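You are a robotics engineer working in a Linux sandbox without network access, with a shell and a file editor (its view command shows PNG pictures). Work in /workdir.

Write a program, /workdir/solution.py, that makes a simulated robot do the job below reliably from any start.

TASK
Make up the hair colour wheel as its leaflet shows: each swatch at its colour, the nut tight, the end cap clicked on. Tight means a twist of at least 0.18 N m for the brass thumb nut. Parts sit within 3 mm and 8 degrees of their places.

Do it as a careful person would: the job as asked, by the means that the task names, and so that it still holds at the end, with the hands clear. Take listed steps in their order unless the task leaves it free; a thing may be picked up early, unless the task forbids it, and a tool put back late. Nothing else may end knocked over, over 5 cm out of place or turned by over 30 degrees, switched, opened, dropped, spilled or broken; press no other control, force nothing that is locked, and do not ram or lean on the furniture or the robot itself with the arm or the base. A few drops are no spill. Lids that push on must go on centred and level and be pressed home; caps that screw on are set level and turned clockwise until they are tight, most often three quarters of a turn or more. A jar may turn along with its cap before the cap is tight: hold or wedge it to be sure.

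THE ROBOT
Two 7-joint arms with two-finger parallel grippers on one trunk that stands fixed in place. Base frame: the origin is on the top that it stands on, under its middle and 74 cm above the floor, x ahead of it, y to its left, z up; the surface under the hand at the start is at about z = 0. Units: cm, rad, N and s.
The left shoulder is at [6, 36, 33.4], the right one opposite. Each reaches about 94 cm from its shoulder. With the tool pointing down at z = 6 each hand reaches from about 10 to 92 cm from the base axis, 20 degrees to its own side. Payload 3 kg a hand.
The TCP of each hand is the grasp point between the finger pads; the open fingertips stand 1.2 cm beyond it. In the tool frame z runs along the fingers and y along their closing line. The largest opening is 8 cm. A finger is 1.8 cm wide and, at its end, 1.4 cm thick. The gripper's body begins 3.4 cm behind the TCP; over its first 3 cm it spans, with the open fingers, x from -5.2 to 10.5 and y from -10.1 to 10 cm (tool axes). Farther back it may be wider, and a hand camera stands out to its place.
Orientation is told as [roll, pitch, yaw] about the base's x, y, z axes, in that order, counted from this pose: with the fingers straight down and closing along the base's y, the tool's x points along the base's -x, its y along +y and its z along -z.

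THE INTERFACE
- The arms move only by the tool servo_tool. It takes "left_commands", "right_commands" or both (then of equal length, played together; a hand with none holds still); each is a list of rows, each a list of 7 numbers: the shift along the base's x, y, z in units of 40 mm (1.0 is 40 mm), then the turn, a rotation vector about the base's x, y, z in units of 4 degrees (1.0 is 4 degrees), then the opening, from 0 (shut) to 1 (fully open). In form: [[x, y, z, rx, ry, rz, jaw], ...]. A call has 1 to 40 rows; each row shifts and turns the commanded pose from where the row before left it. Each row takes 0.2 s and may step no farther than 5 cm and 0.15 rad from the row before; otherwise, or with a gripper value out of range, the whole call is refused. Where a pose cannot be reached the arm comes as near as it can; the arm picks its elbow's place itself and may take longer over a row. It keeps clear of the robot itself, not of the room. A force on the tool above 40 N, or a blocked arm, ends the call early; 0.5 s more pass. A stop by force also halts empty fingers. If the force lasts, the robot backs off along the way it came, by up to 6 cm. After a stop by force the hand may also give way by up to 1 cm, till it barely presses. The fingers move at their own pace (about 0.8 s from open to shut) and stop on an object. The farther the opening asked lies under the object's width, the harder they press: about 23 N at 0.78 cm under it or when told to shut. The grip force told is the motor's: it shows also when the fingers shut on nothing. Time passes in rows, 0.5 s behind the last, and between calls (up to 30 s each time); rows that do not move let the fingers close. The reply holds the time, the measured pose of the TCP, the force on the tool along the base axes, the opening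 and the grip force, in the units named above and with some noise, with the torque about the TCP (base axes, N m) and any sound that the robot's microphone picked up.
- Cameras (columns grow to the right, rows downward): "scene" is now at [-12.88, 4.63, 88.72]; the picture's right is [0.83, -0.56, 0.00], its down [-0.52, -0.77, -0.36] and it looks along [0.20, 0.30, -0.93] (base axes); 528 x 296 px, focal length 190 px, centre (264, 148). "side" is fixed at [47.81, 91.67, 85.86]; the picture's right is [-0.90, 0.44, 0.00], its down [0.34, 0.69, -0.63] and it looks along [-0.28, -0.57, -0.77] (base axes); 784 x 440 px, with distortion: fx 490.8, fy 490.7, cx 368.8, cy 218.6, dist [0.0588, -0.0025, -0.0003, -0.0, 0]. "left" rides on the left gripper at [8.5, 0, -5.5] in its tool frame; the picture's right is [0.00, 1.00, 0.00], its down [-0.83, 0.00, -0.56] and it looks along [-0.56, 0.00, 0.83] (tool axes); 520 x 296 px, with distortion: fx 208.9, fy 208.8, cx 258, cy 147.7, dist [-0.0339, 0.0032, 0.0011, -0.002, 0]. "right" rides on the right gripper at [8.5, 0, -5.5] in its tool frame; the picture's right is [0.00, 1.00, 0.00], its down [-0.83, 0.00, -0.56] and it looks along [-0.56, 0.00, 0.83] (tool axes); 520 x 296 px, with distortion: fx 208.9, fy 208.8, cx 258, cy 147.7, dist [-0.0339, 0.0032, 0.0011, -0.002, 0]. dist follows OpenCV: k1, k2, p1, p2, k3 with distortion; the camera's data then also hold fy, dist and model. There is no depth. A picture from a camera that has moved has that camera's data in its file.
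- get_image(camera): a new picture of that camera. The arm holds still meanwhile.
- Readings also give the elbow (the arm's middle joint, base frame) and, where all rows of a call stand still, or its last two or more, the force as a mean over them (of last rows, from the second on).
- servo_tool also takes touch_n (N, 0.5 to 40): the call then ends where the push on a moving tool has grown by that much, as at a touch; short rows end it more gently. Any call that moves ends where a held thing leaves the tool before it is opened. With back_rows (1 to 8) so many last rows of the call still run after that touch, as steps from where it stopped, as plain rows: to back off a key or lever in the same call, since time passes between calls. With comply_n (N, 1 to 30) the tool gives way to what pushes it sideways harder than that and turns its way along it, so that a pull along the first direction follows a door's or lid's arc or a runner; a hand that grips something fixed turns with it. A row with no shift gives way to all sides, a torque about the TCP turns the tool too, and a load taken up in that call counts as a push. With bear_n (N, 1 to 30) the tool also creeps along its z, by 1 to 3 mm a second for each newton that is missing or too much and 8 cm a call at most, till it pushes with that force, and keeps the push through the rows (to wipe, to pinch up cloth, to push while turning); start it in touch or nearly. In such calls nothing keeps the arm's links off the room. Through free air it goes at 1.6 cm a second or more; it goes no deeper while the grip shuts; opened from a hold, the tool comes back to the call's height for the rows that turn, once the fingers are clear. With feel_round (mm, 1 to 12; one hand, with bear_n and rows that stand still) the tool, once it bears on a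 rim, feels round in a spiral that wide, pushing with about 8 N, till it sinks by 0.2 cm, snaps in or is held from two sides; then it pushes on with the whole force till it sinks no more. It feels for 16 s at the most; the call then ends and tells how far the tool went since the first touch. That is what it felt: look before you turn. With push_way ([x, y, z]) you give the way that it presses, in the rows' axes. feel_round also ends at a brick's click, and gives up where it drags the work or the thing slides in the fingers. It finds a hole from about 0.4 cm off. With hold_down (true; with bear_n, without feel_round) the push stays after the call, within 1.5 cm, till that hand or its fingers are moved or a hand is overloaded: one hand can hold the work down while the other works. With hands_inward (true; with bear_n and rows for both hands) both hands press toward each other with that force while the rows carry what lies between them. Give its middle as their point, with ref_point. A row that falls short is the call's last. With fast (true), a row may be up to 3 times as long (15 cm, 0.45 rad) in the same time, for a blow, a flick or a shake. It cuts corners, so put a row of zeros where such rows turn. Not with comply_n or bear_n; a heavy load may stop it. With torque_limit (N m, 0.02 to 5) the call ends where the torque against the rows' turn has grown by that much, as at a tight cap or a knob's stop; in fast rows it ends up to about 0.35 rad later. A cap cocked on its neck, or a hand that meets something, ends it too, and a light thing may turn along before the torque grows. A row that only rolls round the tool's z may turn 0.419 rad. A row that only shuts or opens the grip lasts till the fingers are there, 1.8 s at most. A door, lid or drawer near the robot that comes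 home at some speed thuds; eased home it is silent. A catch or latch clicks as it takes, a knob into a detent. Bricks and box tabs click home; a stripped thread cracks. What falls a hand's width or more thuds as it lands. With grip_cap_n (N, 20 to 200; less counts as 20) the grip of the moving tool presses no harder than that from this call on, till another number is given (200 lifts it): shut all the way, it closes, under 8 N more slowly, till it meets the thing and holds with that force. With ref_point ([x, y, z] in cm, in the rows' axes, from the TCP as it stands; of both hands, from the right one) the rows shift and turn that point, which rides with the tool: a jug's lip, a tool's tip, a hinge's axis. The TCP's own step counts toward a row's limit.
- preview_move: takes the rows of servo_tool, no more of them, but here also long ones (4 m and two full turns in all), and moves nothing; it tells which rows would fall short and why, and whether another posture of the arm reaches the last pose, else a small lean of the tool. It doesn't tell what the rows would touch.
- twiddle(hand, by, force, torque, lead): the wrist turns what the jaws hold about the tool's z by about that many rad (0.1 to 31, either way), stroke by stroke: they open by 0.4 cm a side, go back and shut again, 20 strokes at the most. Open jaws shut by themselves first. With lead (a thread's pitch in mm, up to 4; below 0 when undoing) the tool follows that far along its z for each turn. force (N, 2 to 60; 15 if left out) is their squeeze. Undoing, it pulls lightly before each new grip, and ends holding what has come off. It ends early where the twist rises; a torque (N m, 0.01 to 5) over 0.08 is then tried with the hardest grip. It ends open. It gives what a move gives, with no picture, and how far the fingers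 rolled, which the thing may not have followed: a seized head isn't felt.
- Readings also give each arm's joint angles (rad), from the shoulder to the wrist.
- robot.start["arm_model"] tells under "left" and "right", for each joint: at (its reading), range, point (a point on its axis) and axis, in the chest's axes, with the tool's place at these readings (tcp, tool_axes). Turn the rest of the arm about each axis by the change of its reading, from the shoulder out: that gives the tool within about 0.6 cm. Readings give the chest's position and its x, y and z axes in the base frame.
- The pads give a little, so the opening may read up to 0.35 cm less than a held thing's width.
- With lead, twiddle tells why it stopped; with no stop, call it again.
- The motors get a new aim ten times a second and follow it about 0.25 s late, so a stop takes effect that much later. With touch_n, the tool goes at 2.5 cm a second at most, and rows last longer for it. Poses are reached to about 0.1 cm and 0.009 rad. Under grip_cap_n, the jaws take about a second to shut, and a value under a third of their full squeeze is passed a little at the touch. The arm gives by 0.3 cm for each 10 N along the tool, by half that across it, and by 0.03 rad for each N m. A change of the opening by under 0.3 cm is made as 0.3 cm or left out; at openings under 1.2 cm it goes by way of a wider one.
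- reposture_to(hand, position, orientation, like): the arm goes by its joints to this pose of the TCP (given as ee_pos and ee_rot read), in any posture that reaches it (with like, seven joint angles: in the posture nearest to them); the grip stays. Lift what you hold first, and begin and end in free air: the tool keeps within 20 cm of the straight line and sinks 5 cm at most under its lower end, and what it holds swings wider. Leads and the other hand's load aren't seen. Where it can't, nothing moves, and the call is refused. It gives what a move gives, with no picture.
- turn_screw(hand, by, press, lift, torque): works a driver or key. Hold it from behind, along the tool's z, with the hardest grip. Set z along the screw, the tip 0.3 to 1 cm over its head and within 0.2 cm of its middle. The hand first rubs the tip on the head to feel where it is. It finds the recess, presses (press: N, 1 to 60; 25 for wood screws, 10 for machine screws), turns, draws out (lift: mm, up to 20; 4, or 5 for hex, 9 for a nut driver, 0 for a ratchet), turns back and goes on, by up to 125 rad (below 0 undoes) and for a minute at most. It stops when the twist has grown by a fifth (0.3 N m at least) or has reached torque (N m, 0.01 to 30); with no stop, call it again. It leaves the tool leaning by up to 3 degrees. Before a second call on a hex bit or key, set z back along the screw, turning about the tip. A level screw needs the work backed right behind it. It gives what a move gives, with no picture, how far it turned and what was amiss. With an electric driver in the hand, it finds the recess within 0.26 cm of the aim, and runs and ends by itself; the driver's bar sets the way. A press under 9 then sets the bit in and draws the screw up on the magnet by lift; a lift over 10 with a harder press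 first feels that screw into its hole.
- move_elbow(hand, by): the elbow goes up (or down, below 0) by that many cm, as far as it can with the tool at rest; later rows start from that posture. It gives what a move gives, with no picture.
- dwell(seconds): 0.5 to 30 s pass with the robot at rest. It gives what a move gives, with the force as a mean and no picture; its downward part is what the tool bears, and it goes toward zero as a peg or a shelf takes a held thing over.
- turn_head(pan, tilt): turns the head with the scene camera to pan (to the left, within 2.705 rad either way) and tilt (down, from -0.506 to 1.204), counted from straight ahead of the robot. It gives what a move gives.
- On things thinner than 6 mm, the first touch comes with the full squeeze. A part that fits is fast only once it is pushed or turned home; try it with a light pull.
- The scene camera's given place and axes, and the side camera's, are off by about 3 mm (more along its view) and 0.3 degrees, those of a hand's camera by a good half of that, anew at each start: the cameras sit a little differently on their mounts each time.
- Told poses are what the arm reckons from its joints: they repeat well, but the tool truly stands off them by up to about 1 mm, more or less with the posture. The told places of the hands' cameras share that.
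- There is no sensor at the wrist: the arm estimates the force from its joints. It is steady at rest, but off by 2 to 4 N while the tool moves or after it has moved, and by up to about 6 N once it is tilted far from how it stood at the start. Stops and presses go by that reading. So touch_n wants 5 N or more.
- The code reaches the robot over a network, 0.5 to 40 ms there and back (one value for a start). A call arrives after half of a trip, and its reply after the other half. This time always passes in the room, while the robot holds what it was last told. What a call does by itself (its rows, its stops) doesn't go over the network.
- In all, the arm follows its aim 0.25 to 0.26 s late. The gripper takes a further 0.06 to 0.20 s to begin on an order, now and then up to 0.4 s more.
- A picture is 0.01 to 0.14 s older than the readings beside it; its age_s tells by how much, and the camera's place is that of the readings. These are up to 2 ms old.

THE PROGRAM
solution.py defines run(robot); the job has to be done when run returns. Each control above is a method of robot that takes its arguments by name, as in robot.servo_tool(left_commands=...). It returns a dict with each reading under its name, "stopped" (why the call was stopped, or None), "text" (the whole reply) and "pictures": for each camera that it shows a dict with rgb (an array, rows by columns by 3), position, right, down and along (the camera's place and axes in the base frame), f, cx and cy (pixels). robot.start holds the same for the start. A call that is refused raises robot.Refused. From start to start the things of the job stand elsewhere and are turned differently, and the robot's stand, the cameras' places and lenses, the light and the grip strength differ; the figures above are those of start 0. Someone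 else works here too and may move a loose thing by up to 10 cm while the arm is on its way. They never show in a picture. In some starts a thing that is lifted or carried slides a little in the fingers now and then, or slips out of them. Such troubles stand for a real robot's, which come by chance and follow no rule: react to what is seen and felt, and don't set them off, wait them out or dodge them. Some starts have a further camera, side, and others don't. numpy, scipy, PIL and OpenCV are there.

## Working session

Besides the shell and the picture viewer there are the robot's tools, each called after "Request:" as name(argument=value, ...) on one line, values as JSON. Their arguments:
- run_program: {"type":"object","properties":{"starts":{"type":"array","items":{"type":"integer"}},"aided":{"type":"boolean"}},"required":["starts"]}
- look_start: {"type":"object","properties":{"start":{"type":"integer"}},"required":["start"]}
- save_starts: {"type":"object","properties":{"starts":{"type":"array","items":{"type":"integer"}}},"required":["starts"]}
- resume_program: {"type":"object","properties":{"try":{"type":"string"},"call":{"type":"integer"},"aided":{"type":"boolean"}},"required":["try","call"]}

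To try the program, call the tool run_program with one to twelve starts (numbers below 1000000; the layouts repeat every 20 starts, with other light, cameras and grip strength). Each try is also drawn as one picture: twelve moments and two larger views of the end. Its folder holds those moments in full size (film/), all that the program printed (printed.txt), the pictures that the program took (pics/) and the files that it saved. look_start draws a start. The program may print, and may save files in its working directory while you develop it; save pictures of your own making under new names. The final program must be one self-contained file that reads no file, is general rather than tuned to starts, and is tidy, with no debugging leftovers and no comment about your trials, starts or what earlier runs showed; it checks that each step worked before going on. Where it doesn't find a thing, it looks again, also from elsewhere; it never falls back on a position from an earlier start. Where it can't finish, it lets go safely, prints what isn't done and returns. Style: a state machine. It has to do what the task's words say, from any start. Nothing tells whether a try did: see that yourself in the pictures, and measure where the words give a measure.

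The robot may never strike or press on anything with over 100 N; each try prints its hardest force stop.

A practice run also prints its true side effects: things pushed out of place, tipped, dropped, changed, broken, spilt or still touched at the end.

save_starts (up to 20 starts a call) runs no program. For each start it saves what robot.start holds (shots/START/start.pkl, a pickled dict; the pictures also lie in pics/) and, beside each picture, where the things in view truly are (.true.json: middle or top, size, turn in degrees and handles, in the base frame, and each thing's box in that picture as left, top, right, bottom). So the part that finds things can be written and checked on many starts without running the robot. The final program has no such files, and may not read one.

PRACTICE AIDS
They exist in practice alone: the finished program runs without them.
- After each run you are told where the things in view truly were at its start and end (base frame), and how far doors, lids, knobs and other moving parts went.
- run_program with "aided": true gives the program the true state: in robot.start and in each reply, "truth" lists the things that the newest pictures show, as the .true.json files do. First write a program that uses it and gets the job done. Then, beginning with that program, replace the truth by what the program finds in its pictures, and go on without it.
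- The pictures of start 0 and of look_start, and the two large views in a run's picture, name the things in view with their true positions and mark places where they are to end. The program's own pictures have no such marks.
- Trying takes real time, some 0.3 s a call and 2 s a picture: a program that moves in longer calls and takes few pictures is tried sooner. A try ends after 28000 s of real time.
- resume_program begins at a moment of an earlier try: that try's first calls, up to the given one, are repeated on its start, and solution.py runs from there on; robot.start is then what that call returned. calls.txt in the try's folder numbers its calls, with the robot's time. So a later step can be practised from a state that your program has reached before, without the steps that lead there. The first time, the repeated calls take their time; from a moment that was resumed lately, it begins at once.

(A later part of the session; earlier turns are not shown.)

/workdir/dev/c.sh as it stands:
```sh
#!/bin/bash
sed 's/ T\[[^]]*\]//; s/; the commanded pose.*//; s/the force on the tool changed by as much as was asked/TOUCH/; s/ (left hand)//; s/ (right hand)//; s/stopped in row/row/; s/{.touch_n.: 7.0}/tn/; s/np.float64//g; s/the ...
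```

Request:
run_program(starts=[222,233,234,235,237,238,239,240,242,244,262,282])

```text
start 222: the program ran to its end; ended at 973 s after 463 calls; force stops 0; side effects: none; picture: runs/060_start222/film.png
truly, at the start (base frame, cm): colour wheel base middle [25.8, 40.8, 3.6], turned -95.0 degrees; black hair swatch middle [19.7, 22.1, 0.8], turned -130.0 degrees; brown hair swatch middle [21.1, 60.4, 0.8], turned 99.0 degrees; red hair swatch middle [30.5, 12.9, 0.8], turned -102.0 degrees; orange hair swatch middle [-3.0, 50.9, 0.8], turned 81.0 degrees; gold hair swatch middle [8.2, 10.7, 0.8], turned -62.0 degrees; white hair swatch middle [7.0, 64.6, 0.8], turned -90.0 degrees; grey hair swatch middle [5.2, 20.8, 0.8], turned -95.0 degrees; blue hair swatch middle [17.4, 65.6, 0.8], turned -96.0 degrees; green hair swatch middle [33.9, 69.1, 0.8], turned -150.0 degrees; purple hair swatch middle [31.6, 20.5, 0.8], turned -38.0 degrees; spacer sleeve middle [28.3, 85.8, 0.8], turned -125.0 degrees; clamp disc middle [35.5, -1.0, 0.8], turned 134.0 degrees; brass thumb nut middle [14.9, 0.2, 0.7], turned -178.0 degrees; pink end cap middle [33.0, 75.7, 0.9], turned -2.0 degrees; wheel leaflet middle [53.3, 47.8, 13.3], turned -89.0 degrees
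truly, at the end (base frame, cm): colour wheel base middle [28.8, 41.7, 3.6], turned -92.0 degrees; black hair swatch middle [36.4, 41.5, 2.4], turned -92.0 degrees; brown hair swatch middle [34.8, 37.0, 2.4], turned -128.0 degrees; red hair swatch middle [31.0, 34.4, 2.4], turned -164.0 degrees; orange hair swatch middle [26.1, 34.5, 2.4], turned 160.0 degrees; gold hair swatch middle [22.4, 37.4, 2.4], turned 124.0 degrees; white hair swatch middle [21.1, 41.9, 2.4], turned 88.0 degrees; grey hair swatch middle [22.7, 46.4, 2.4], turned 52.0 degrees; blue hair swatch middle [26.5, 49.1, 2.4], turned 16.0 degrees; green hair swatch middle [31.4, 49.0, 2.4], turned -21.0 degrees; purple hair swatch middle [35.1, 46.1, 2.4], turned -56.0 degrees; spacer sleeve middle [28.7, 41.8, 2.4], turned -123.0 degrees; clamp disc middle [28.8, 41.7, 4.0], turned 93.0 degrees; brass thumb nut middle [28.8, 41.7, 5.5], turned 142.0 degrees; pink end cap middle [28.8, 41.7, 7.1], turned -2.0 degrees; thumb handle middle [16.2, -78.9, 0.8], turned 0.0 degrees
!! sits 69 sleeve True [-0.09  0.08 -0.06] 0.33
Done: the wheel is made up.
!! real 620 sim 972.5

start 233: the program ran to its end; ended at 867 s after 436 calls; force stops 0; side effects: none; picture: runs/060_start233/film.png
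truly, at the start (base frame, cm): colour wheel base middle [34.2, -11.9, 3.6], turned -93.0 degrees; black hair swatch middle [24.8, -30.0, 0.8], turned 127.0 degrees; brown hair swatch middle [41.8, 6.8, 0.8], turned -8.0 degrees; red hair swatch middle [42.5, -37.8, 0.8], turned -104.0 degrees; orange hair swatch middle [22.4, 8.6, 0.8], turned -106.0 degrees; gold hair swatch middle [19.1, -37.3, 0.8], turned 62.0 degrees; white hair swatch middle [32.6, 25.0, 0.8], turned -133.0 degrees; grey hair swatch middle [11.0, -23.4, 0.8], turned 125.0 degrees; blue hair swatch middle [18.1, 17.9, 0.8], turned -103.0 degrees; green hair swatch middle [43.2, 21.1, 0.8], turned -12.0 degrees; purple hair swatch middle [33.6, -35.2, 0.8], turned 140.0 degrees; spacer sleeve middle [10.9, 1.2, 0.8], turned 84.0 degrees; clamp disc middle [28.9, -52.3, 0.8], turned -63.0 degrees; brass thumb nut middle [11.7, -49.2, 0.7], turned 12.0 degrees; pink end cap middle [37.4, 35.0, 0.9], turned -173.0 degrees; wheel leaflet middle [59.4, -9.5, 13.3], turned -90.0 degrees
truly, at the end (base frame, cm): colour wheel base middle [34.1, -11.8, 3.6], turned -93.0 degrees; black hair swatch middle [41.8, -12.2, 2.4], turned -93.0 degrees; brown hair swatch middle [40.1, -16.6, 2.4], turned -129.0 degrees; red hair swatch middle [36.0, -19.3, 2.4], turned -165.0 degrees; orange hair swatch middle [31.3, -19.0, 2.4], turned 159.0 degrees; gold hair swatch middle [27.6, -16.0, 2.4], turned 123.0 degrees; white hair swatch middle [26.4, -11.4, 2.4], turned 87.0 degrees; grey hair swatch middle [28.1, -6.9, 2.4], turned 50.0 degrees; blue hair swatch middle [32.1, -4.4, 2.4], turned 15.0 degrees; green hair swatch middle [36.9, -4.6, 2.4], turned -21.0 degrees; purple hair swatch middle [40.6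, -7.7, 2.4], turned -57.0 degrees; clamp disc middle [34.2, -11.7, 4.0], turned -43.0 degrees; brass thumb nut middle [34.1, -11.8, 5.5], turned 34.0 degrees; pink end cap middle [34.1, -11.8, 7.1], turned -174.0 degrees
sleeve: it is not in the fingers, which stand 0.0 cm apart
!! sits 83 sleeve True [0.05 0.04 0.03] 0.34
Done: the wheel is made up.
!! real 565 sim 866.6

start 234: the program ran to its end; ended at 1052 s after 534 calls; force stops 0; side effects: none; picture: runs/060_start234/film.png
truly, at the start (base frame, cm): colour wheel base middle [29.3, 24.7, 3.6], turned 180.0 degrees; black hair swatch middle [32.7, 4.9, 0.8], turned 8.0 degrees; brown hair swatch middle [34.9, 42.9, 0.8], turned -131.0 degrees; red hair swatch middle [36.7, -6.6, 0.8], turned -98.0 degrees; orange hair swatch middle [18.8, 46.3, 0.8], turned -93.0 degrees; gold hair swatch middle [13.7, 2.8, 0.8], turned -26.0 degrees; white hair swatch middle [26.0, 60.5, 0.8], turned 92.0 degrees; grey hair swatch middle [24.9, 5.7, 0.8], turned -70.0 degrees; blue hair swatch middle [8.0, 51.2, 0.8], turned -16.0 degrees; green hair swatch middle [41.5, 55.9, 0.8], turned 10.0 degrees; purple hair swatch middle [40.4, 7.4, 0.8], turned -73.0 degrees; spacer sleeve middle [27.7, 56.0, 0.8], turned 102.0 degrees; clamp disc middle [52.4, -10.8, 0.8], turned 161.0 degrees; brass thumb nut middle [14.6, -7.7, 0.7], turned -152.0 degrees; pink end cap middle [35.1, 70.4, 0.9], turned -141.0 degrees; wheel leaflet middle [57.4, 29.0, 13.3], turned -86.0 degrees
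truly, at the end (base frame, cm): colour wheel base middle [29.2, 24.6, 3.6], turned 180.0 degrees; black hair swatch middle [29.2, 16.9, 2.4], turned 180.0 degrees; brown hair swatch middle [24.7, 18.5, 2.4], turned 144.0 degrees; red hair swatch middle [21.9, 22.3, 2.4], turned 108.0 degrees; orange hair swatch middle [21.9, 27.0, 2.4], turned 72.0 degrees; gold hair swatch middle [24.7, 30.8, 2.4], turned 36.0 degrees; white hair swatch middle [29.2, 32.3, 2.4], turned 0.0 degrees; grey hair swatch middle [33.7, 30.9, 2.4], turned -36.0 degrees; blue hair swatch middle [36.6, 27.1, 2.4], turned -72.0 degrees; green hair swatch middle [36.6, 22.3, 2.4], turned -108.0 degrees; purple hair swatch middle [33.7, 18.4, 2.4], turned -144.0 degrees; spacer sleeve middle [29.3, 24.7, 2.4], turned -77.0 degrees; clamp disc middle [29.3, 24.7, 4.0], turned 60.0 degrees; brass thumb nut middle [29.2, 24.6, 5.5], turned 167.0 degrees; pink end cap middle [29.2, 24.6, 7.1], turned -81.0 degrees
sleeve: the left arm was stopped on its way (stopped (left hand): the held thing left the tool; the commanded pose is now the measured one)
!! sits 94 sleeve True [-0.05 -0.05 -0.03] 0.25
gold: it has moved
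green: the left arm was stopped on its way (stopped (left hand): the held thing left the tool; the commanded pose is now the measured one)
Done: the wheel is made up.
!! real 625 sim 1051.9

start 235: the program ran to its end; ended at 1075 s after 563 calls; force stops 0; side effects: none; picture: runs/060_start235/film.png
truly, at the start (base frame, cm): colour wheel base middle [32.7, 4.5, 3.6], turned -87.0 degrees; black hair swatch middle [12.1, -12.7, 0.8], turned -110.0 degrees; brown hair swatch middle [38.7, 24.7, 0.8], turned 134.0 degrees; red hair swatch middle [39.1, -25.9, 0.8], turned -65.0 degrees; orange hair swatch middle [11.6, 18.4, 0.8], turned 41.0 degrees; gold hair swatch middle [20.5, -24.7, 0.8], turned 91.0 degrees; white hair swatch middle [27.3, 38.3, 0.8], turned 0.0 degrees; grey hair swatch middle [25.2, -16.8, 0.8], turned -149.0 degrees; blue hair swatch middle [20.3, 35.0, 0.8], turned 119.0 degrees; green hair swatch middle [24.6, 22.5, 0.8], turned -98.0 degrees; purple hair swatch middle [42.6, -14.8, 0.8], turned 128.0 degrees; spacer sleeve middle [52.9, 33.8, 0.8], turned 45.0 degrees; clamp disc middle [30.7, -43.4, 0.8], turned -27.0 degrees; brass thumb nut middle [18.2, -34.2, 0.7], turned 31.0 degrees; pink end cap middle [41.7, 35.1, 0.9], turned 100.0 degrees; wheel leaflet middle [59.7, -6.3, 13.3], turned -87.0 degrees
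truly, at the end (base frame, cm): colour wheel base middle [32.4, 4.7, 3.6], turned -88.0 degrees; black hair swatch middle [40.1, 5.0, 2.4], turned -88.0 degrees; brown hair swatch middle [38.7, 0.4, 2.4], turned -124.0 degrees; red hair swatch middle [35.0, -2.5, 2.4], turned -160.0 degrees; orange hair swatch middle [30.2, -2.7, 2.4], turned 164.0 degrees; gold hair swatch middle [26.3, 0.0, 2.4], turned 128.0 degrees; white hair swatch middle [24.7, 4.4, 2.4], turned 92.0 degrees; grey hair swatch middle [26.0, 9.0, 2.4], turned 56.0 degrees; blue hair swatch middle [29.7, 11.9, 2.4], turned 20.0 degrees; green hair swatch middle [34.5, 12.1, 2.4], turned -17.0 degrees; purple hair swatch middle [38.5, 9.4, 2.4], turned -52.0 degrees; spacer sleeve middle [32.4, 4.7, 2.4], turned -35.0 degrees; clamp disc middle [32.4, 4.7, 4.0], turned -68.0 degrees; brass thumb nut middle [32.4, 4.7, 5.5], turned 73.0 degrees; pink end cap middle [32.4, 4.7, 7.1], turned 100.0 degrees
!! sits 55 sleeve True [ 0.11 -0.01 -0.03] 0.33
gold: it has slid in the fingers
grey: it does not sit in its place
!! onwheel 283 grey None 0
grey: it has slid in the fingers
Done: the wheel is made up.
!! real 682 sim 1074.5

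start 237: the program ran to its end; ended at 932 s after 457 calls; force stops 0; side effects: none; picture: runs/060_start237/film.png
truly, at the start (base frame, cm): colour wheel base middle [24.9, -14.2, 3.6], turned -85.0 degrees; black hair swatch middle [18.1, -39.8, 0.8], turned -14.0 degrees; brown hair swatch middle [34.2, 4.6, 0.8], turned 42.0 degrees; red hair swatch middle [36.0, -41.2, 0.8], turned -103.0 degrees; orange hair swatch middle [15.6, 2.8, 0.8], turned -91.0 degrees; gold hair swatch middle [25.2, -42.1, 0.8], turned -140.0 degrees; white hair swatch middle [13.6, 19.1, 0.8], turned 68.0 degrees; grey hair swatch middle [28.4, -34.8, 0.8], turned 73.0 degrees; blue hair swatch middle [19.1, 7.7, 0.8], turned -96.0 degrees; green hair swatch middle [43.7, 10.6, 0.8], turned -111.0 degrees; purple hair swatch middle [40.6, -36.3, 0.8], turned -87.0 degrees; spacer sleeve middle [24.7, 31.3, 0.8], turned 68.0 degrees; clamp disc middle [24.7, -54.5, 0.8], turned 134.0 degrees; brass thumb nut middle [5.9, -52.1, 0.7], turned -3.0 degrees; pink end cap middle [39.5, 20.9, 0.9], turned -146.0 degrees; wheel leaflet middle [58.0, -19.0, 13.3], turned -94.0 degrees
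truly, at the end (base frame, cm): colour wheel base middle [24.8, -14.1, 3.6], turned -85.0 degrees; black hair swatch middle [32.6, -13.5, 2.4], turned -84.0 degrees; brown hair swatch middle [31.4, -18.0, 2.4], turned -121.0 degrees; red hair swatch middle [27.8, -21.2, 2.4], turned -157.0 degrees; orange hair swatch middle [23.1, -21.6, 2.4], turned 166.0 degrees; gold hair swatch middle [19.0, -19.2, 2.4], turned 130.0 degrees; white hair swatch middle [17.2, -14.8, 2.4], turned 95.0 degrees; grey hair swatch middle [18.2, -10.1, 2.4], turned 58.0 degrees; blue hair swatch middle [21.8, -7.1, 2.4], turned 23.0 degrees; green hair swatch middle [26.5, -6.6, 2.4], turned -13.0 degrees; purple hair swatch middle [30.7, -9.1, 2.4], turned -49.0 degrees; spacer sleeve middle [24.9, -14.1, 2.4], turned 149.0 degrees; clamp disc middle [24.9, -14.1, 4.0], turned 94.0 degrees; brass thumb nut middle [24.8, -14.1, 5.5], turned -166.0 degrees; pink end cap middle [24.8, -14.1, 7.1], turned 174.0 degrees
!! sits 57 sleeve True [0.   0.06 0.  ] 0.3
nut: it has moved
Done: the wheel is made up.
!! real 576 sim 932.4

start 238: the program ran to its end; ended at 892 s after 454 calls; force stops 0; side effects: none; picture: runs/060_start238/film.png
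truly, at the start (base frame, cm): colour wheel base middle [30.7, -3.7, 3.6], turned -88.0 degrees; black hair swatch middle [11.8, -17.4, 0.8], turned -11.0 degrees; brown hair swatch middle [37.6, 17.3, 0.8], turned -104.0 degrees; red hair swatch middle [19.3, -29.4, 0.8], turned 116.0 degrees; orange hair swatch middle [28.0, 17.3, 0.8], turned -89.0 degrees; gold hair swatch middle [20.2, -39.1, 0.8], turned -52.0 degrees; white hair swatch middle [4.0, 20.6, 0.8], turned -93.0 degrees; grey hair swatch middle [22.2, -21.0, 0.8], turned -85.0 degrees; blue hair swatch middle [16.5, 21.2, 0.8], turned 122.0 degrees; green hair swatch middle [40.7, 25.2, 0.8], turned -87.0 degrees; purple hair swatch middle [33.8, -21.2, 0.8], turned 81.0 degrees; spacer sleeve middle [13.4, 11.9, 0.8], turned 149.0 degrees; clamp disc middle [36.4, -42.7, 0.8], turned 29.0 degrees; brass thumb nut middle [25.8, -47.0, 0.7], turned -88.0 degrees; pink end cap middle [18.2, 28.3, 0.9], turned -138.0 degrees; wheel leaflet middle [58.3, -0.1, 13.3], turned -85.0 degrees
truly, at the end (base frame, cm): colour wheel base middle [30.7, -3.8, 3.6], turned -88.0 degrees; black hair swatch middle [38.4, -3.6, 2.4], turned -88.0 degrees; brown hair swatch middle [37.1, -8.0, 2.4], turned -124.0 degrees; red hair swatch middle [33.4, -11.0, 2.4], turned -159.0 degrees; orange hair swatch middle [28.6, -11.2, 2.4], turned 163.0 degrees; gold hair swatch middle [24.6, -8.6, 2.4], turned 128.0 degrees; white hair swatch middle [23.0, -4.1, 2.4], turned 92.0 degrees; grey hair swatch middle [24.3, 0.5, 2.4], turned 56.0 degrees; blue hair swatch middle [28.0, 3.4, 2.4], turned 20.0 degrees; green hair swatch middle [32.7, 3.6, 2.4], turned -16.0 degrees; purple hair swatch middle [36.8, 1.0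, 2.4], turned -51.0 degrees; spacer sleeve middle [30.7, -3.8, 2.4], turned -50.0 degrees; clamp disc middle [30.7, -3.7, 4.0], turned -111.0 degrees; brass thumb nut middle [30.7, -3.8, 5.5], turned -110.0 degrees; pink end cap middle [30.7, -3.8, 7.1], turned 60.0 degrees
Done: the wheel is made up.
!! real 579 sim 892.1

start 239: the program ran to its end; ended at 982 s after 471 calls; force stops 0; side effects: none; picture: runs/060_start239/film.png
truly, at the start (base frame, cm): colour wheel base middle [33.1, 35.0, 3.6], turned -92.0 degrees; black hair swatch middle [13.5, 16.9, 0.8], turned -95.0 degrees; brown hair swatch middle [41.5, 53.1, 0.8], turned -71.0 degrees; red hair swatch middle [42.4, 16.3, 0.8], turned 104.0 degrees; orange hair swatch middle [28.9, 55.5, 0.8], turned 97.0 degrees; gold hair swatch middle [19.7, 2.0, 0.8], turned -82.0 degrees; white hair swatch middle [14.3, 75.7, 0.8], turned 3.0 degrees; grey hair swatch middle [14.7, 25.9, 0.8], turned -57.0 degrees; blue hair swatch middle [19.5, 65.5, 0.8], turned -32.0 degrees; green hair swatch middle [26.1, 66.6, 0.8], turned 169.0 degrees; purple hair swatch middle [33.2, 12.4, 0.8], turned -21.0 degrees; spacer sleeve middle [14.6, 50.2, 0.8], turned 175.0 degrees; clamp disc middle [49.4, -0.6, 0.8], turned 1.0 degrees; brass thumb nut middle [15.9, 8.8, 0.7], turned -128.0 degrees; pink end cap middle [20.4, 73.8, 0.9], turned -174.0 degrees; wheel leaflet middle [59.4, 37.2, 13.3], turned -91.0 degrees
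truly, at the end (base frame, cm): colour wheel base middle [33.1, 35.0, 3.6], turned -92.0 degrees; black hair swatch middle [40.8, 34.7, 2.4], turned -92.0 degrees; brown hair swatch middle [39.1, 30.3, 2.4], turned -129.0 degrees; red hair swatch middle [35.2, 27.6, 2.4], turned -165.0 degrees; orange hair swatch middle [30.4, 27.8, 2.4], turned 160.0 degrees; gold hair swatch middle [26.7, 30.7, 2.4], turned 124.0 degrees; white hair swatch middle [25.4, 35.3, 2.4], turned 88.0 degrees; grey hair swatch middle [27.0, 39.7, 2.4], turned 52.0 degrees; blue hair swatch middle [30.9, 42.4, 2.4], turned 16.0 degrees; green hair swatch middle [35.8, 42.2, 2.4], turned -21.0 degrees; purple hair swatch middle [39.5, 39.3, 2.4], turned -56.0 degrees; clamp disc middle [33.1, 35.0, 4.0], turned -39.0 degrees; brass thumb nut middle [33.1, 35.0, 5.5], turned 100.0 degrees; pink end cap middle [33.1, 35.0, 7.1], turned 66.0 degrees
!! sits 82 sleeve True [ 0.05 -0.1  -0.03] 0.33
Done: the wheel is made up.
!! real 593 sim 981.8

start 240: the program ran to its end; ended at 969 s after 470 calls; force stops 0; side effects: none; picture: runs/060_start240/film.png
truly, at the start (base frame, cm): colour wheel base middle [26.5, 29.8, 3.6], turned -94.0 degrees; black hair swatch middle [9.6, 11.5, 0.8], turned -90.0 degrees; brown hair swatch middle [34.2, 48.6, 0.8], turned -131.0 degrees; red hair swatch middle [28.9, 2.8, 0.8], turned -122.0 degrees; orange hair swatch middle [9.4, 50.6, 0.8], turned -151.0 degrees; gold hair swatch middle [16.1, -1.1, 0.8], turned -58.0 degrees; white hair swatch middle [3.9, 60.6, 0.8], turned 54.0 degrees; grey hair swatch middle [19.2, 10.3, 0.8], turned -112.0 degrees; blue hair swatch middle [19.4, 53.3, 0.8], turned 58.0 degrees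; green hair swatch middle [33.8, 62.0, 0.8], turned 167.0 degrees; purple hair swatch middle [47.7, 10.9, 0.8], turned 147.0 degrees; spacer sleeve middle [21.9, 46.9, 0.8], turned -6.0 degrees; clamp disc middle [19.0, -11.5, 0.8], turned 94.0 degrees; brass thumb nut middle [9.7, 6.5, 0.7], turned -59.0 degrees; pink end cap middle [26.9, 63.6, 0.9], turned 42.0 degrees; wheel leaflet middle [52.7, 39.0, 13.3], turned -90.0 degrees
truly, at the end (base frame, cm): colour wheel base middle [28.5, 27.8, 3.6], turned -96.0 degrees; black hair swatch middle [36.1, 26.9, 2.4], turned -96.0 degrees; brown hair swatch middle [34.2, 22.7, 2.4], turned -132.0 degrees; red hair swatch middle [30.0, 20.3, 2.4], turned -169.0 degrees; orange hair swatch middle [25.3, 20.8, 2.4], turned 156.0 degrees; gold hair swatch middle [21.8, 24.0, 2.4], turned 120.0 degrees; white hair swatch middle [20.8, 28.6, 2.4], turned 84.0 degrees; grey hair swatch middle [22.8, 33.0, 2.4], turned 47.0 degrees; blue hair swatch middle [27.0, 35.4, 2.4], turned 11.0 degrees; green hair swatch middle [31.7, 34.8, 2.4], turned -24.0 degrees; purple hair swatch middle [35.2, 31.6, 2.4], turned -61.0 degrees; spacer sleeve middle [28.4, 27.8, 2.4], turned 72.0 degrees; clamp disc middle [28.5, 27.8, 4.0], turned 94.0 degrees; brass thumb nut middle [28.5, 27.8, 5.5], turned 103.0 degrees; pink end cap middle [28.5, 27.8, 7.1], turned 154.0 degrees; thumb handle middle [16.2, -88.9, 0.8], turned 0.0 degrees
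!! sits 69 sleeve True [-0.03 -0.04 -0.04] 0.29
white: it has slid in the fingers
Done: the wheel is made up.
!! real 617 sim 969.0

start 242: the program ran to its end; ended at 1598 s after 824 calls; force stops 0; side effects: none; picture: runs/060_start242/film.png
truly, at the start (base frame, cm): colour wheel base middle [25.8, 40.8, 3.6], turned -95.0 degrees; black hair swatch middle [19.7, 22.1, 0.8], turned -130.0 degrees; brown hair swatch middle [21.0, 60.4, 0.8], turned 99.0 degrees; red hair swatch middle [30.5, 12.9, 0.8], turned -102.0 degrees; orange hair swatch middle [-3.0, 50.9, 0.8], turned 81.0 degrees; gold hair swatch middle [8.2, 10.7, 0.8], turned -62.0 degrees; white hair swatch middle [7.0, 64.6, 0.8], turned -90.0 degrees; grey hair swatch middle [5.2, 20.8, 0.8], turned -95.0 degrees; blue hair swatch middle [17.4, 65.6, 0.8], turned -96.0 degrees; green hair swatch middle [33.9, 69.1, 0.8], turned -150.0 degrees; purple hair swatch middle [31.6, 20.5, 0.8], turned -38.0 degrees; spacer sleeve middle [28.2, 85.8, 0.8], turned -125.0 degrees; clamp disc middle [35.5, -1.0, 0.8], turned 134.0 degrees; brass thumb nut middle [14.9, 0.2, 0.7], turned -178.0 degrees; pink end cap middle [32.9, 75.7, 0.9], turned -2.0 degrees; wheel leaflet middle [53.2, 47.8, 13.3], turned -89.0 degrees
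truly, at the end (base frame, cm): colour wheel base middle [26.5, 38.8, 3.6], turned -95.0 degrees; black hair swatch middle [34.1, 38.2, 2.4], turned -94.0 degrees; brown hair swatch middle [32.3, 33.8, 2.4], turned -131.0 degrees; red hair swatch middle [28.2, 31.3, 2.4], turned -167.0 degrees; orange hair swatch middle [23.5, 31.7, 2.4], turned 158.0 degrees; gold hair swatch middle [19.8, 34.9, 2.4], turned 121.0 degrees; white hair swatch middle [18.7, 39.5, 2.4], turned 85.0 degrees; grey hair swatch middle [20.6, 43.9, 2.4], turned 50.0 degrees; blue hair swatch middle [24.7, 46.3, 2.4], turned 13.0 degrees; green hair swatch middle [29.4, 46.0, 2.4], turned -23.0 degrees; purple hair swatch middle [33.0, 42.8, 2.4], turned -59.0 degrees; spacer sleeve middle [26.4, 38.9, 2.4], turned -123.0 degrees; clamp disc middle [26.4, 38.8, 4.0], turned 72.0 degrees; brass thumb nut middle [26.5, 38.8, 5.5], turned 160.0 degrees; pink end cap middle [26.5, 38.8, 7.1], turned -138.0 degrees; thumb handle middle [16.2, -78.9, 0.8], turned 0.0 degrees
!! sits 72 sleeve True [-0.05  0.09 -0.01] 0.32
black: it is not in the fingers, which stand 0.0 cm apart
brown: it has slid in the fingers
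orange: it does not go into its pocket
white: it does not go into its pocket
white: it has slid in the fingers
white: it has slid in the fingers
green: it has slid in the fingers
nut: the fingers lost their hold on it
Done: the wheel is made up.
!! real 910 sim 1597.8

start 244: the program ran to its end; ended at 1021 s after 482 calls; force stops 0; side effects: none; picture: runs/060_start244/film.png
truly, at the start (base frame, cm): colour wheel base middle [32.0, 32.8, 3.6], turned -88.0 degrees; black hair swatch middle [1.0, 15.2, 0.8], turned 59.0 degrees; brown hair swatch middle [25.3, 50.2, 0.8], turned -81.0 degrees; red hair swatch middle [43.4, 9.5, 0.8], turned -89.0 degrees; orange hair swatch middle [14.0, 45.3, 0.8], turned 14.0 degrees; gold hair swatch middle [13.4, -6.3, 0.8], turned -155.0 degrees; white hair swatch middle [29.5, 70.7, 0.8], turned -98.0 degrees; grey hair swatch middle [23.2, 11.4, 0.8], turned -83.0 degrees; blue hair swatch middle [22.8, 61.0, 0.8], turned 103.0 degrees; green hair swatch middle [41.1, 54.1, 0.8], turned -35.0 degrees; purple hair swatch middle [23.4, 16.6, 0.8], turned -90.0 degrees; spacer sleeve middle [17.2, 81.9, 0.8], turned -118.0 degrees; clamp disc middle [29.7, -5.2, 0.8], turned -156.0 degrees; brass thumb nut middle [12.3, 2.1, 0.7], turned -2.0 degrees; pink end cap middle [45.0, 70.1, 0.9], turned 177.0 degrees; wheel leaflet middle [58.7, 33.7, 13.3], turned -91.0 degrees
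truly, at the end (base frame, cm): colour wheel base middle [32.0, 32.7, 3.6], turned -88.0 degrees; black hair swatch middle [39.7, 32.9, 2.4], turned -88.0 degrees; brown hair swatch middle [38.3, 28.3, 2.4], turned -124.0 degrees; red hair swatch middle [34.6, 25.4, 2.4], turned -161.0 degrees; orange hair swatch middle [29.8, 25.3, 2.4], turned 164.0 degrees; gold hair swatch middle [26.0, 27.9, 2.4], turned 128.0 degrees; white hair swatch middle [24.3, 32.4, 2.4], turned 92.0 degrees; grey hair swatch middle [25.6, 37.0, 2.4], turned 56.0 degrees; blue hair swatch middle [29.3, 39.9, 2.4], turned 19.0 degrees; green hair swatch middle [34.2, 40.0, 2.4], turned -16.0 degrees; purple hair swatch middle [38.1, 37.4, 2.4], turned -52.0 degrees; spacer sleeve middle [31.9, 32.7, 2.4], turned 62.0 degrees; clamp disc middle [31.9, 32.7, 4.0], turned 164.0 degrees; brass thumb nut middle [32.0, 32.7, 5.5], turned 139.0 degrees; pink end cap middle [32.0, 32.7, 7.1], turned 137.0 degrees
!! sits 63 sleeve True [-0.07  0.   -0.06] 0.27
Done: the wheel is made up.
!! real 596 sim 1021.3

start 262: the program ran to its end; ended at 1131 s after 553 calls; force stops 0; side effects: none; picture: runs/060_start262/film.png
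truly, at the start (base frame, cm): colour wheel base middle [25.8, 40.8, 3.6], turned -95.0 degrees; black hair swatch middle [19.7, 22.1, 0.8], turned -130.0 degrees; brown hair swatch middle [21.0, 60.4, 0.8], turned 99.0 degrees; red hair swatch middle [30.5, 12.9, 0.8], turned -102.0 degrees; orange hair swatch middle [-3.0, 50.9, 0.8], turned 81.0 degrees; gold hair swatch middle [8.2, 10.7, 0.8], turned -62.0 degrees; white hair swatch middle [7.0, 64.6, 0.8], turned -90.0 degrees; grey hair swatch middle [5.2, 20.8, 0.8], turned -95.0 degrees; blue hair swatch middle [17.4, 65.6, 0.8], turned -96.0 degrees; green hair swatch middle [33.9, 69.1, 0.8], turned -150.0 degrees; purple hair swatch middle [31.6, 20.5, 0.8], turned -38.0 degrees; spacer sleeve middle [28.2, 85.8, 0.8], turned -125.0 degrees; clamp disc middle [35.5, -1.0, 0.8], turned 134.0 degrees; brass thumb nut middle [14.9, 0.2, 0.7], turned -178.0 degrees; pink end cap middle [32.9, 75.7, 0.9], turned -2.0 degrees
truly, at the end (base frame, cm): colour wheel base middle [28.8, 41.5, 3.6], turned -92.0 degrees; black hair swatch middle [36.5, 41.2, 2.4], turned -91.0 degrees; brown hair swatch middle [34.8, 36.8, 2.4], turned -128.0 degrees; red hair swatch middle [30.9, 34.0, 2.4], turned -164.0 degrees; orange hair swatch middle [26.1, 34.3, 2.4], turned 160.0 degrees; gold hair swatch middle [22.4, 37.2, 2.4], turned 124.0 degrees; white hair swatch middle [21.1, 41.8, 2.4], turned 88.0 degrees; grey hair swatch middle [22.7, 46.2, 2.4], turned 52.0 degrees; blue hair swatch middle [26.6, 48.9, 2.4], turned 17.0 degrees; green hair swatch middle [31.4, 48.7, 2.4], turned -19.0 degrees; purple hair swatch middle [35.2, 45.8, 2.4], turned -56.0 degrees; spacer sleeve middle [28.7, 41.5, 2.4],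 turned 135.0 degrees; clamp disc middle [28.8, 41.4, 4.0], turned 113.0 degrees; brass thumb nut middle [28.8, 41.5, 5.5], turned -154.0 degrees; pink end cap middle [28.8, 41.5, 7.1], turned -122.0 degrees; thumb handle middle [16.2, -78.9, 0.8], turned 0.0 degrees
!! sits 70 sleeve True [ 0.02  0.02 -0.02] 0.3
green: it has slid in the fingers
green: the left arm was stopped on its way (stopped (left hand): the held thing left the tool; the commanded pose is now the measured one)
Done: the wheel is made up.
!! real 711 sim 1130.6

start 282: the program ran to its end; ended at 1317 s after 592 calls; force stops 1, the hardest at 40 N; side effects: none; picture: runs/060_start282/film.png
truly, at the start (base frame, cm): colour wheel base middle [25.8, 40.8, 3.6], turned -95.0 degrees; black hair swatch middle [19.7, 22.1, 0.8], turned -130.0 degrees; brown hair swatch middle [21.1, 60.4, 0.8], turned 99.0 degrees; red hair swatch middle [30.5, 12.9, 0.8], turned -102.0 degrees; orange hair swatch middle [-3.0, 50.9, 0.8], turned 81.0 degrees; gold hair swatch middle [8.2, 10.7, 0.8], turned -62.0 degrees; white hair swatch middle [7.0, 64.6, 0.8], turned -90.0 degrees; grey hair swatch middle [5.2, 20.8, 0.8], turned -95.0 degrees; blue hair swatch middle [17.4, 65.6, 0.8], turned -96.0 degrees; green hair swatch middle [33.9, 69.1, 0.8], turned -150.0 degrees; purple hair swatch middle [31.6, 20.5, 0.8], turned -38.0 degrees; spacer sleeve middle [28.3, 85.8, 0.8], turned -125.0 degrees; clamp disc middle [35.5, -1.0, 0.8], turned 134.0 degrees; brass thumb nut middle [14.9, 0.2, 0.7], turned -178.0 degrees; pink end cap middle [33.0, 75.7, 0.9], turned -2.0 degrees; scrap tin middle [27.0, -24.5, 1.2], turned -90.0 degrees
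truly, at the end (base frame, cm): colour wheel base middle [28.9, 41.5, 3.6], turned -93.0 degrees; black hair swatch middle [36.6, 41.0, 2.4], turned -93.0 degrees; brown hair swatch middle [34.9, 36.6, 2.4], turned -129.0 degrees; red hair swatch middle [30.9, 34.0, 2.4], turned -165.0 degrees; orange hair swatch middle [26.2, 34.2, 2.4], turned 159.0 degrees; gold hair swatch middle [22.5, 37.3, 2.4], turned 123.0 degrees; white hair swatch middle [21.3, 42.0, 2.4], turned 86.0 degrees; grey hair swatch middle [23.0, 46.3, 2.4], turned 51.0 degrees; blue hair swatch middle [26.9, 49.0, 2.4], turned 14.0 degrees; green hair swatch middle [31.7, 48.6, 2.4], turned -21.0 degrees; purple hair swatch middle [35.4, 45.6, 2.4], turned -57.0 degrees; clamp disc middle [28.9, 41.5, 4.0], turned -31.0 degrees; brass thumb nut middle [28.9, 41.5, 5.5], turned 58.0 degrees; pink end cap middle [28.9, 41.5, 7.1], turned 118.0 degrees; thumb handle middle [16.2, -78.9, 0.8], turned 0.0 degrees
!! sits 74 sleeve True [ 0.04  0.   -0.03] 0.34
grey: the right arm was stopped on its way (stopped (right hand): the held thing left the tool; the commanded pose is now the measured one)
grey: it has slid in the fingers
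Done: the wheel is made up.
!! real 788 sim 1317.1
```

```bash
cd /workdir; for d in runs/060_* runs/054_*; do echo "$(basename $d) $(grep twidd $d/log.txt | tail -1 | sed 's/.*\] *\(twiddle\|stopped\|heard\|fingers\|the\)/\1/' | cut -c1-170) || snap $(grep -c -i 'snap' $d/log.txt)"; done; grep -n -B12 -A14 'lost their hold' runs/060_start242/log.txt | dev/c.sh "" 260 | grep -v -E 'pic |SEE|repos' | cut -c1-250
```

```text
060_start222 fingers rolled: 4.695 | strokes: 5 | stopped: the twist at the wrist rose to the torque asked for || snap 1
060_start233 fingers rolled: 1.99 | strokes: 4 | stopped: the twist at the wrist rose to the torque asked for || snap 1
060_start234 fingers rolled: 12.078 | strokes: 7 | stopped: the twist at the wrist rose to the torque asked for || snap 1
060_start235 fingers rolled: 0.803 | strokes: 2 | stopped: the twist at the wrist rose to the torque asked for || snap 1
060_start237 fingers rolled: 0.192 | strokes: 2 | stopped: the twist at the wrist rose to the torque asked for || snap 1
060_start238 fingers rolled: 0.192 | strokes: 2 | stopped: the twist at the wrist rose to the torque asked for || snap 1
060_start239 fingers rolled: 0.192 | strokes: 2 | stopped: the twist at the wrist rose to the torque asked for || snap 1
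060_start240 fingers rolled: 0.035 | strokes: 2 | stopped: the twist at the wrist rose to the torque asked for || snap 1
060_start242 fingers rolled: 0.663 | strokes: 2 | stopped: the twist at the wrist rose to the torque asked for || snap 1
060_start244 fingers rolled: 0.803 | strokes: 2 | stopped: the twist at the wrist rose to the torque asked for || snap 1
060_start262 fingers rolled: 1.571 | strokes: 3 | stopped: the twist at the wrist rose to the torque asked for || snap 1
060_start282 fingers rolled: 0.017 | strokes: 2 | stopped: the twist at the wrist rose to the torque asked for || snap 1
054_start221 fingers rolled: 0.035 | strokes: 2 | stopped: the twist at the wrist rose to the torque asked for || snap 1
054_start222  || snap 0
054_start223 fingers rolled: 0.367 | strokes: 2 | stopped: the twist at the wrist rose to the torque asked for || snap 1
054_start225 fingers rolled: 2.374 | strokes: 4 | stopped: the twist at the wrist rose to the torque asked for || snap 1
054_start226 fingers rolled: 1.117 | strokes: 3 | stopped: the twist at the wrist rose to the torque asked for || snap 1
054_start227 fingers rolled: 0.192 | strokes: 2 | stopped: the twist at the wrist rose to the torque asked for || snap 1
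054_start228 fingers rolled: 0.192 | strokes: 2 | stopped: the twist at the wrist rose to the torque asked for || snap 1
054_start230 fingers rolled: 0.192 | strokes: 2 | stopped: the twist at the wrist rose to the torque asked for || snap 1
054_start231 fingers rolled: 3.194 | strokes: 5 | stopped: the twist at the wrist rose to the torque asked for || snap 1
054_start232 fingers rolled: 0.593 | strokes: 3 | stopped: the twist at the wrist rose to the torque asked for || snap 1
054_start236 fingers rolled: 5.219 | strokes: 5 | stopped: the twist at the wrist rose to the torque asked for || snap 1
054_start269 fingers rolled: 0.192 | strokes: 2 | stopped: the twist at the wrist rose to the torque asked for || snap 1
776-  #753 t1268.0 servo l  p[14.95,0.18,1.71] r[0.0,0.002,2.791] F[0.7,0.6,2.3] g2.54 
777-  #754 t1269.1 servo l  p[14.91,0.17,7.81] r[0.0,0.002,2.789] F[0.2,1.1,-0.3] g2.54 
783-  #761 t1277.1 servo l tn p[27.67,38.6,9.33] r[0.002,-0.002,2.789] F[1.0,0.6,1.0] g2.54 
784-  #762 t1280.1 servo l tn p[27.71,38.63,7.24] r[0.0,-0.002,2.789] F[1.1,1.8,2.1] g2.54 row 12: TOUCH
785-  #763 t1297.4 twidd l {'by': 12.57,'force': 15,'torque': 0.3,'lead': 1.25} p[25.89,38.54,7.45] r[-0.005,0.007,0.497] F[0.9,0.7,0.6] g4.03 stopped: the arm was blocked (hand on something outside)
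786-  #764 t1298.3 servo l tn p[25.98,38.56,7.21] r[-0.007,0.004,0.496] F[0.1,0.7,0.9] g4.03 
787-  #765 t1327.0 twidd l {'by': 12.57,'force': 15,'torque': 0.3,'lead': 1.25} p[26.0,38.55,7.25] r[-0.007,0.003,0.852] F[-3.5,6.2,1.2] g2.54 fingers rolled: 0.559 | strokes: 3 | stopped: the arm has no room for the strokes
788:nut: the fingers lost their hold on it
789-  #767 t1328.5 servo l  p[26.06,38.5,10.06] r[-0.011,0.004,0.852] F[0.2,0.6,1.0] g2.54 
800-  #778 t1353.7 servo l  p[4.68,80.7,42.48] r[-0.007,0.003,0.799] F[0.6,0.4,1.3] g4.25 
```

```bash
cd /workdir; sed -n '783,860p' runs/060_start242/log.txt | grep -E 'twidd|servo|wheel|nut' | sed 's/ T\[[^]]*\]//' | cut -c1-270 | head -24;  grep -n 'wheel nut\|wheel disc\|over-' runs/060_start242/log.txt | tail -6
```

```text
  #761 t1277.1 servo l {'touch_n': 7.0} p[27.67,38.6,9.33] r[0.002,-0.002,2.789] F[1.0,0.6,1.0] g2.54 q[0.8,0.2,-1.1,2.8,-2.7,-0.3,-1.1] 
  #762 t1280.1 servo l {'touch_n': 7.0} p[27.71,38.63,7.24] r[0.0,-0.002,2.789] F[1.1,1.8,2.1] g2.54 q[0.6,0.2,-0.9,2.8,-2.5,-0.3,-1.3] stopped in row 12 (left hand): the force on the tool changed by as much as was asked; the commanded pose now lies on the row's line,as
  #763 t1297.4 twidd l {'by': 12.57,'force': 15,'torque': 0.3,'lead': 1.25} p[25.89,38.54,7.45] r[-0.005,0.007,0.497] F[0.9,0.7,0.6] g4.03 q[0.2,0.1,-0.4,2.8,-2.9,-0.2,-3.2] stopped: the arm was blocked (hand on something outside); the commanded pose is now the measured
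  #764 t1298.3 servo l {'touch_n': 7.0} p[25.98,38.56,7.21] r[-0.007,0.004,0.496] F[0.1,0.7,0.9] g4.03 q[0.2,0.1,-0.4,2.8,-2.8,-0.2,-3.2] 
  #765 t1327.0 twidd l {'by': 12.57,'force': 15,'torque': 0.3,'lead': 1.25} p[26.0,38.55,7.25] r[-0.007,0.003,0.852] F[-3.5,6.2,1.2] g2.54 q[0.2,0.1,-0.4,2.8,-2.8,-0.2,-2.8] fingers rolled: 0.559 | strokes: 3 | stopped: the arm has no room for the strokes
nut: the fingers lost their hold on it
  #767 t1328.5 servo l  p[26.06,38.5,10.06] r[-0.011,0.004,0.852] F[0.2,0.6,1.0] g2.54 q[1.0,0.1,-1.3,2.8,-2.9,-0.3,-2.8] 
  #774 pic right over-return_to_nut nut
  #778 t1353.7 servo l  p[4.68,80.7,42.48] r[-0.007,0.003,0.799] F[0.6,0.4,1.3] g4.25 q[-1.6,-0.4,0.0,2.2,0.0,1.3,-0.8] 
  #781 t1363.2 servo l {'touch_n': 7.0} p[26.45,38.88,7.08] r[0.0,0.0,2.093] F[0.5,1.2,1.7] g4.25 q[-0.8,0.2,0.9,2.8,2.5,-0.2,-0.3] 
  #782 t1413.3 twidd l {'by': 12.57,'force': 15,'torque': 0.3,'lead': 1.25} p[26.45,38.88,6.95] r[0.0,0.005,2.082] F[1.3,1.1,1.4] g4.22 q[-1.0,0.2,1.1,2.9,2.3,-0.2,-0.1] fingers rolled: 12.566 | strokes: 5
  #783 t1414.0 servo l {'touch_n': 7.0} p[26.45,38.92,6.83] r[0.0,0.005,2.082] F[0.6,0.3,0.8] g4.22 q[-0.9,0.2,1.1,2.9,2.3,-0.2,-0.1] 
  #784 t1464.0 twidd l {'by': 12.57,'force': 15,'torque': 0.3,'lead': 1.25} p[26.42,39.0,6.77] r[0.005,0.009,2.067] F[-0.7,-0.3,1.1] g4.22 q[-1.0,0.2,1.1,2.9,2.2,-0.3,-0.1] fingers rolled: 12.566 | strokes: 5
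  #785 t1464.7 servo l {'touch_n': 7.0} p[26.41,38.96,6.66] r[0.007,0.009,2.067] F[-0.1,-0.5,1.5] g4.22 q[-1.0,0.2,1.1,2.9,2.2,-0.2,-0.0] 
  #786 t1524.3 twidd l {'by': 12.57,'force': 15,'torque': 0.3,'lead': 1.25} p[26.44,38.86,6.66] r[0.001,0.016,2.096] F[0.2,-0.1,0.5] g4.22 q[-1.0,0.2,1.2,2.9,2.2,-0.2,0.0] fingers rolled: 12.566 | strokes: 7
  #787 t1525.0 servo l {'touch_n': 7.0} p[26.43,38.88,6.47] r[0.001,0.016,2.096] F[0.3,-0.4,1.1] g4.22 q[-1.0,0.2,1.1,2.9,2.2,-0.2,0.0] 
  #788 t1539.3 twidd l {'by': 12.57,'force': 15,'torque': 0.3,'lead': 1.25} p[26.4,38.9,6.51] r[0.005,0.012,2.342] F[1.4,0.6,0.0] g4.31 q[-0.9,0.2,1.1,2.9,2.3,-0.2,0.2] fingers rolled: 0.663 | strokes: 2 | stopped: the twist at the wrist rose to the torque asked for
  #790 t1540.2 servo l  p[26.41,38.85,10.0] r[0.004,0.011,2.34] F[0.4,-0.2,0.3] g4.31 q[-1.5,0.2,1.5,2.8,2.6,-0.3,-0.2] 
  #797 pic right over-tighten nut
  #801 t1565.2 servo l  p[4.75,80.68,42.5] r[-0.005,0.005,0.801] F[0.8,0.8,-0.3] g2.91 q[-1.6,-0.4,0.0,2.2,0.0,1.3,-0.8] 
  #805 t1570.8 servo l {'touch_n': 7.0} p[32.96,75.72,3.13] r[0.0,-0.002,-1.744] F[0.5,0.9,1.3] g2.91 q[-1.0,0.4,0.0,2.4,-0.0,0.3,-2.7] 
  #806 t1572.7 servo l {'touch_n': 7.0} p[32.92,75.57,1.47] r[0.0,-0.002,-1.744] F[1.0,0.1,2.4] g2.91 q[-1.0,0.5,0.0,2.4,-0.0,0.2,-2.7] 
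  #807 t1573.6 servo l  p[32.92,75.57,1.47] r[0.0,-0.002,-1.744] F[0.9,0.2,2.5] g1.64 q[-1.0,0.5,0.0,2.4,-0.0,0.2,-2.7] 
  #808 t1574.9 servo l  p[32.95,75.67,7.59] r[0.002,0.001,-1.744] F[-0.4,0.5,0.1] g1.61 q[-1.0,0.3,0.0,2.5,-0.0,0.4,-2.7] 
720:  #709 pic right over-check purple
750:  #728 pic left wheel disc
762:  #741 pic right over-check disc
782:  #759 pic left wheel nut
796:  #774 pic right over-return_to_nut nut
818:  #797 pic right over-tighten nut
```

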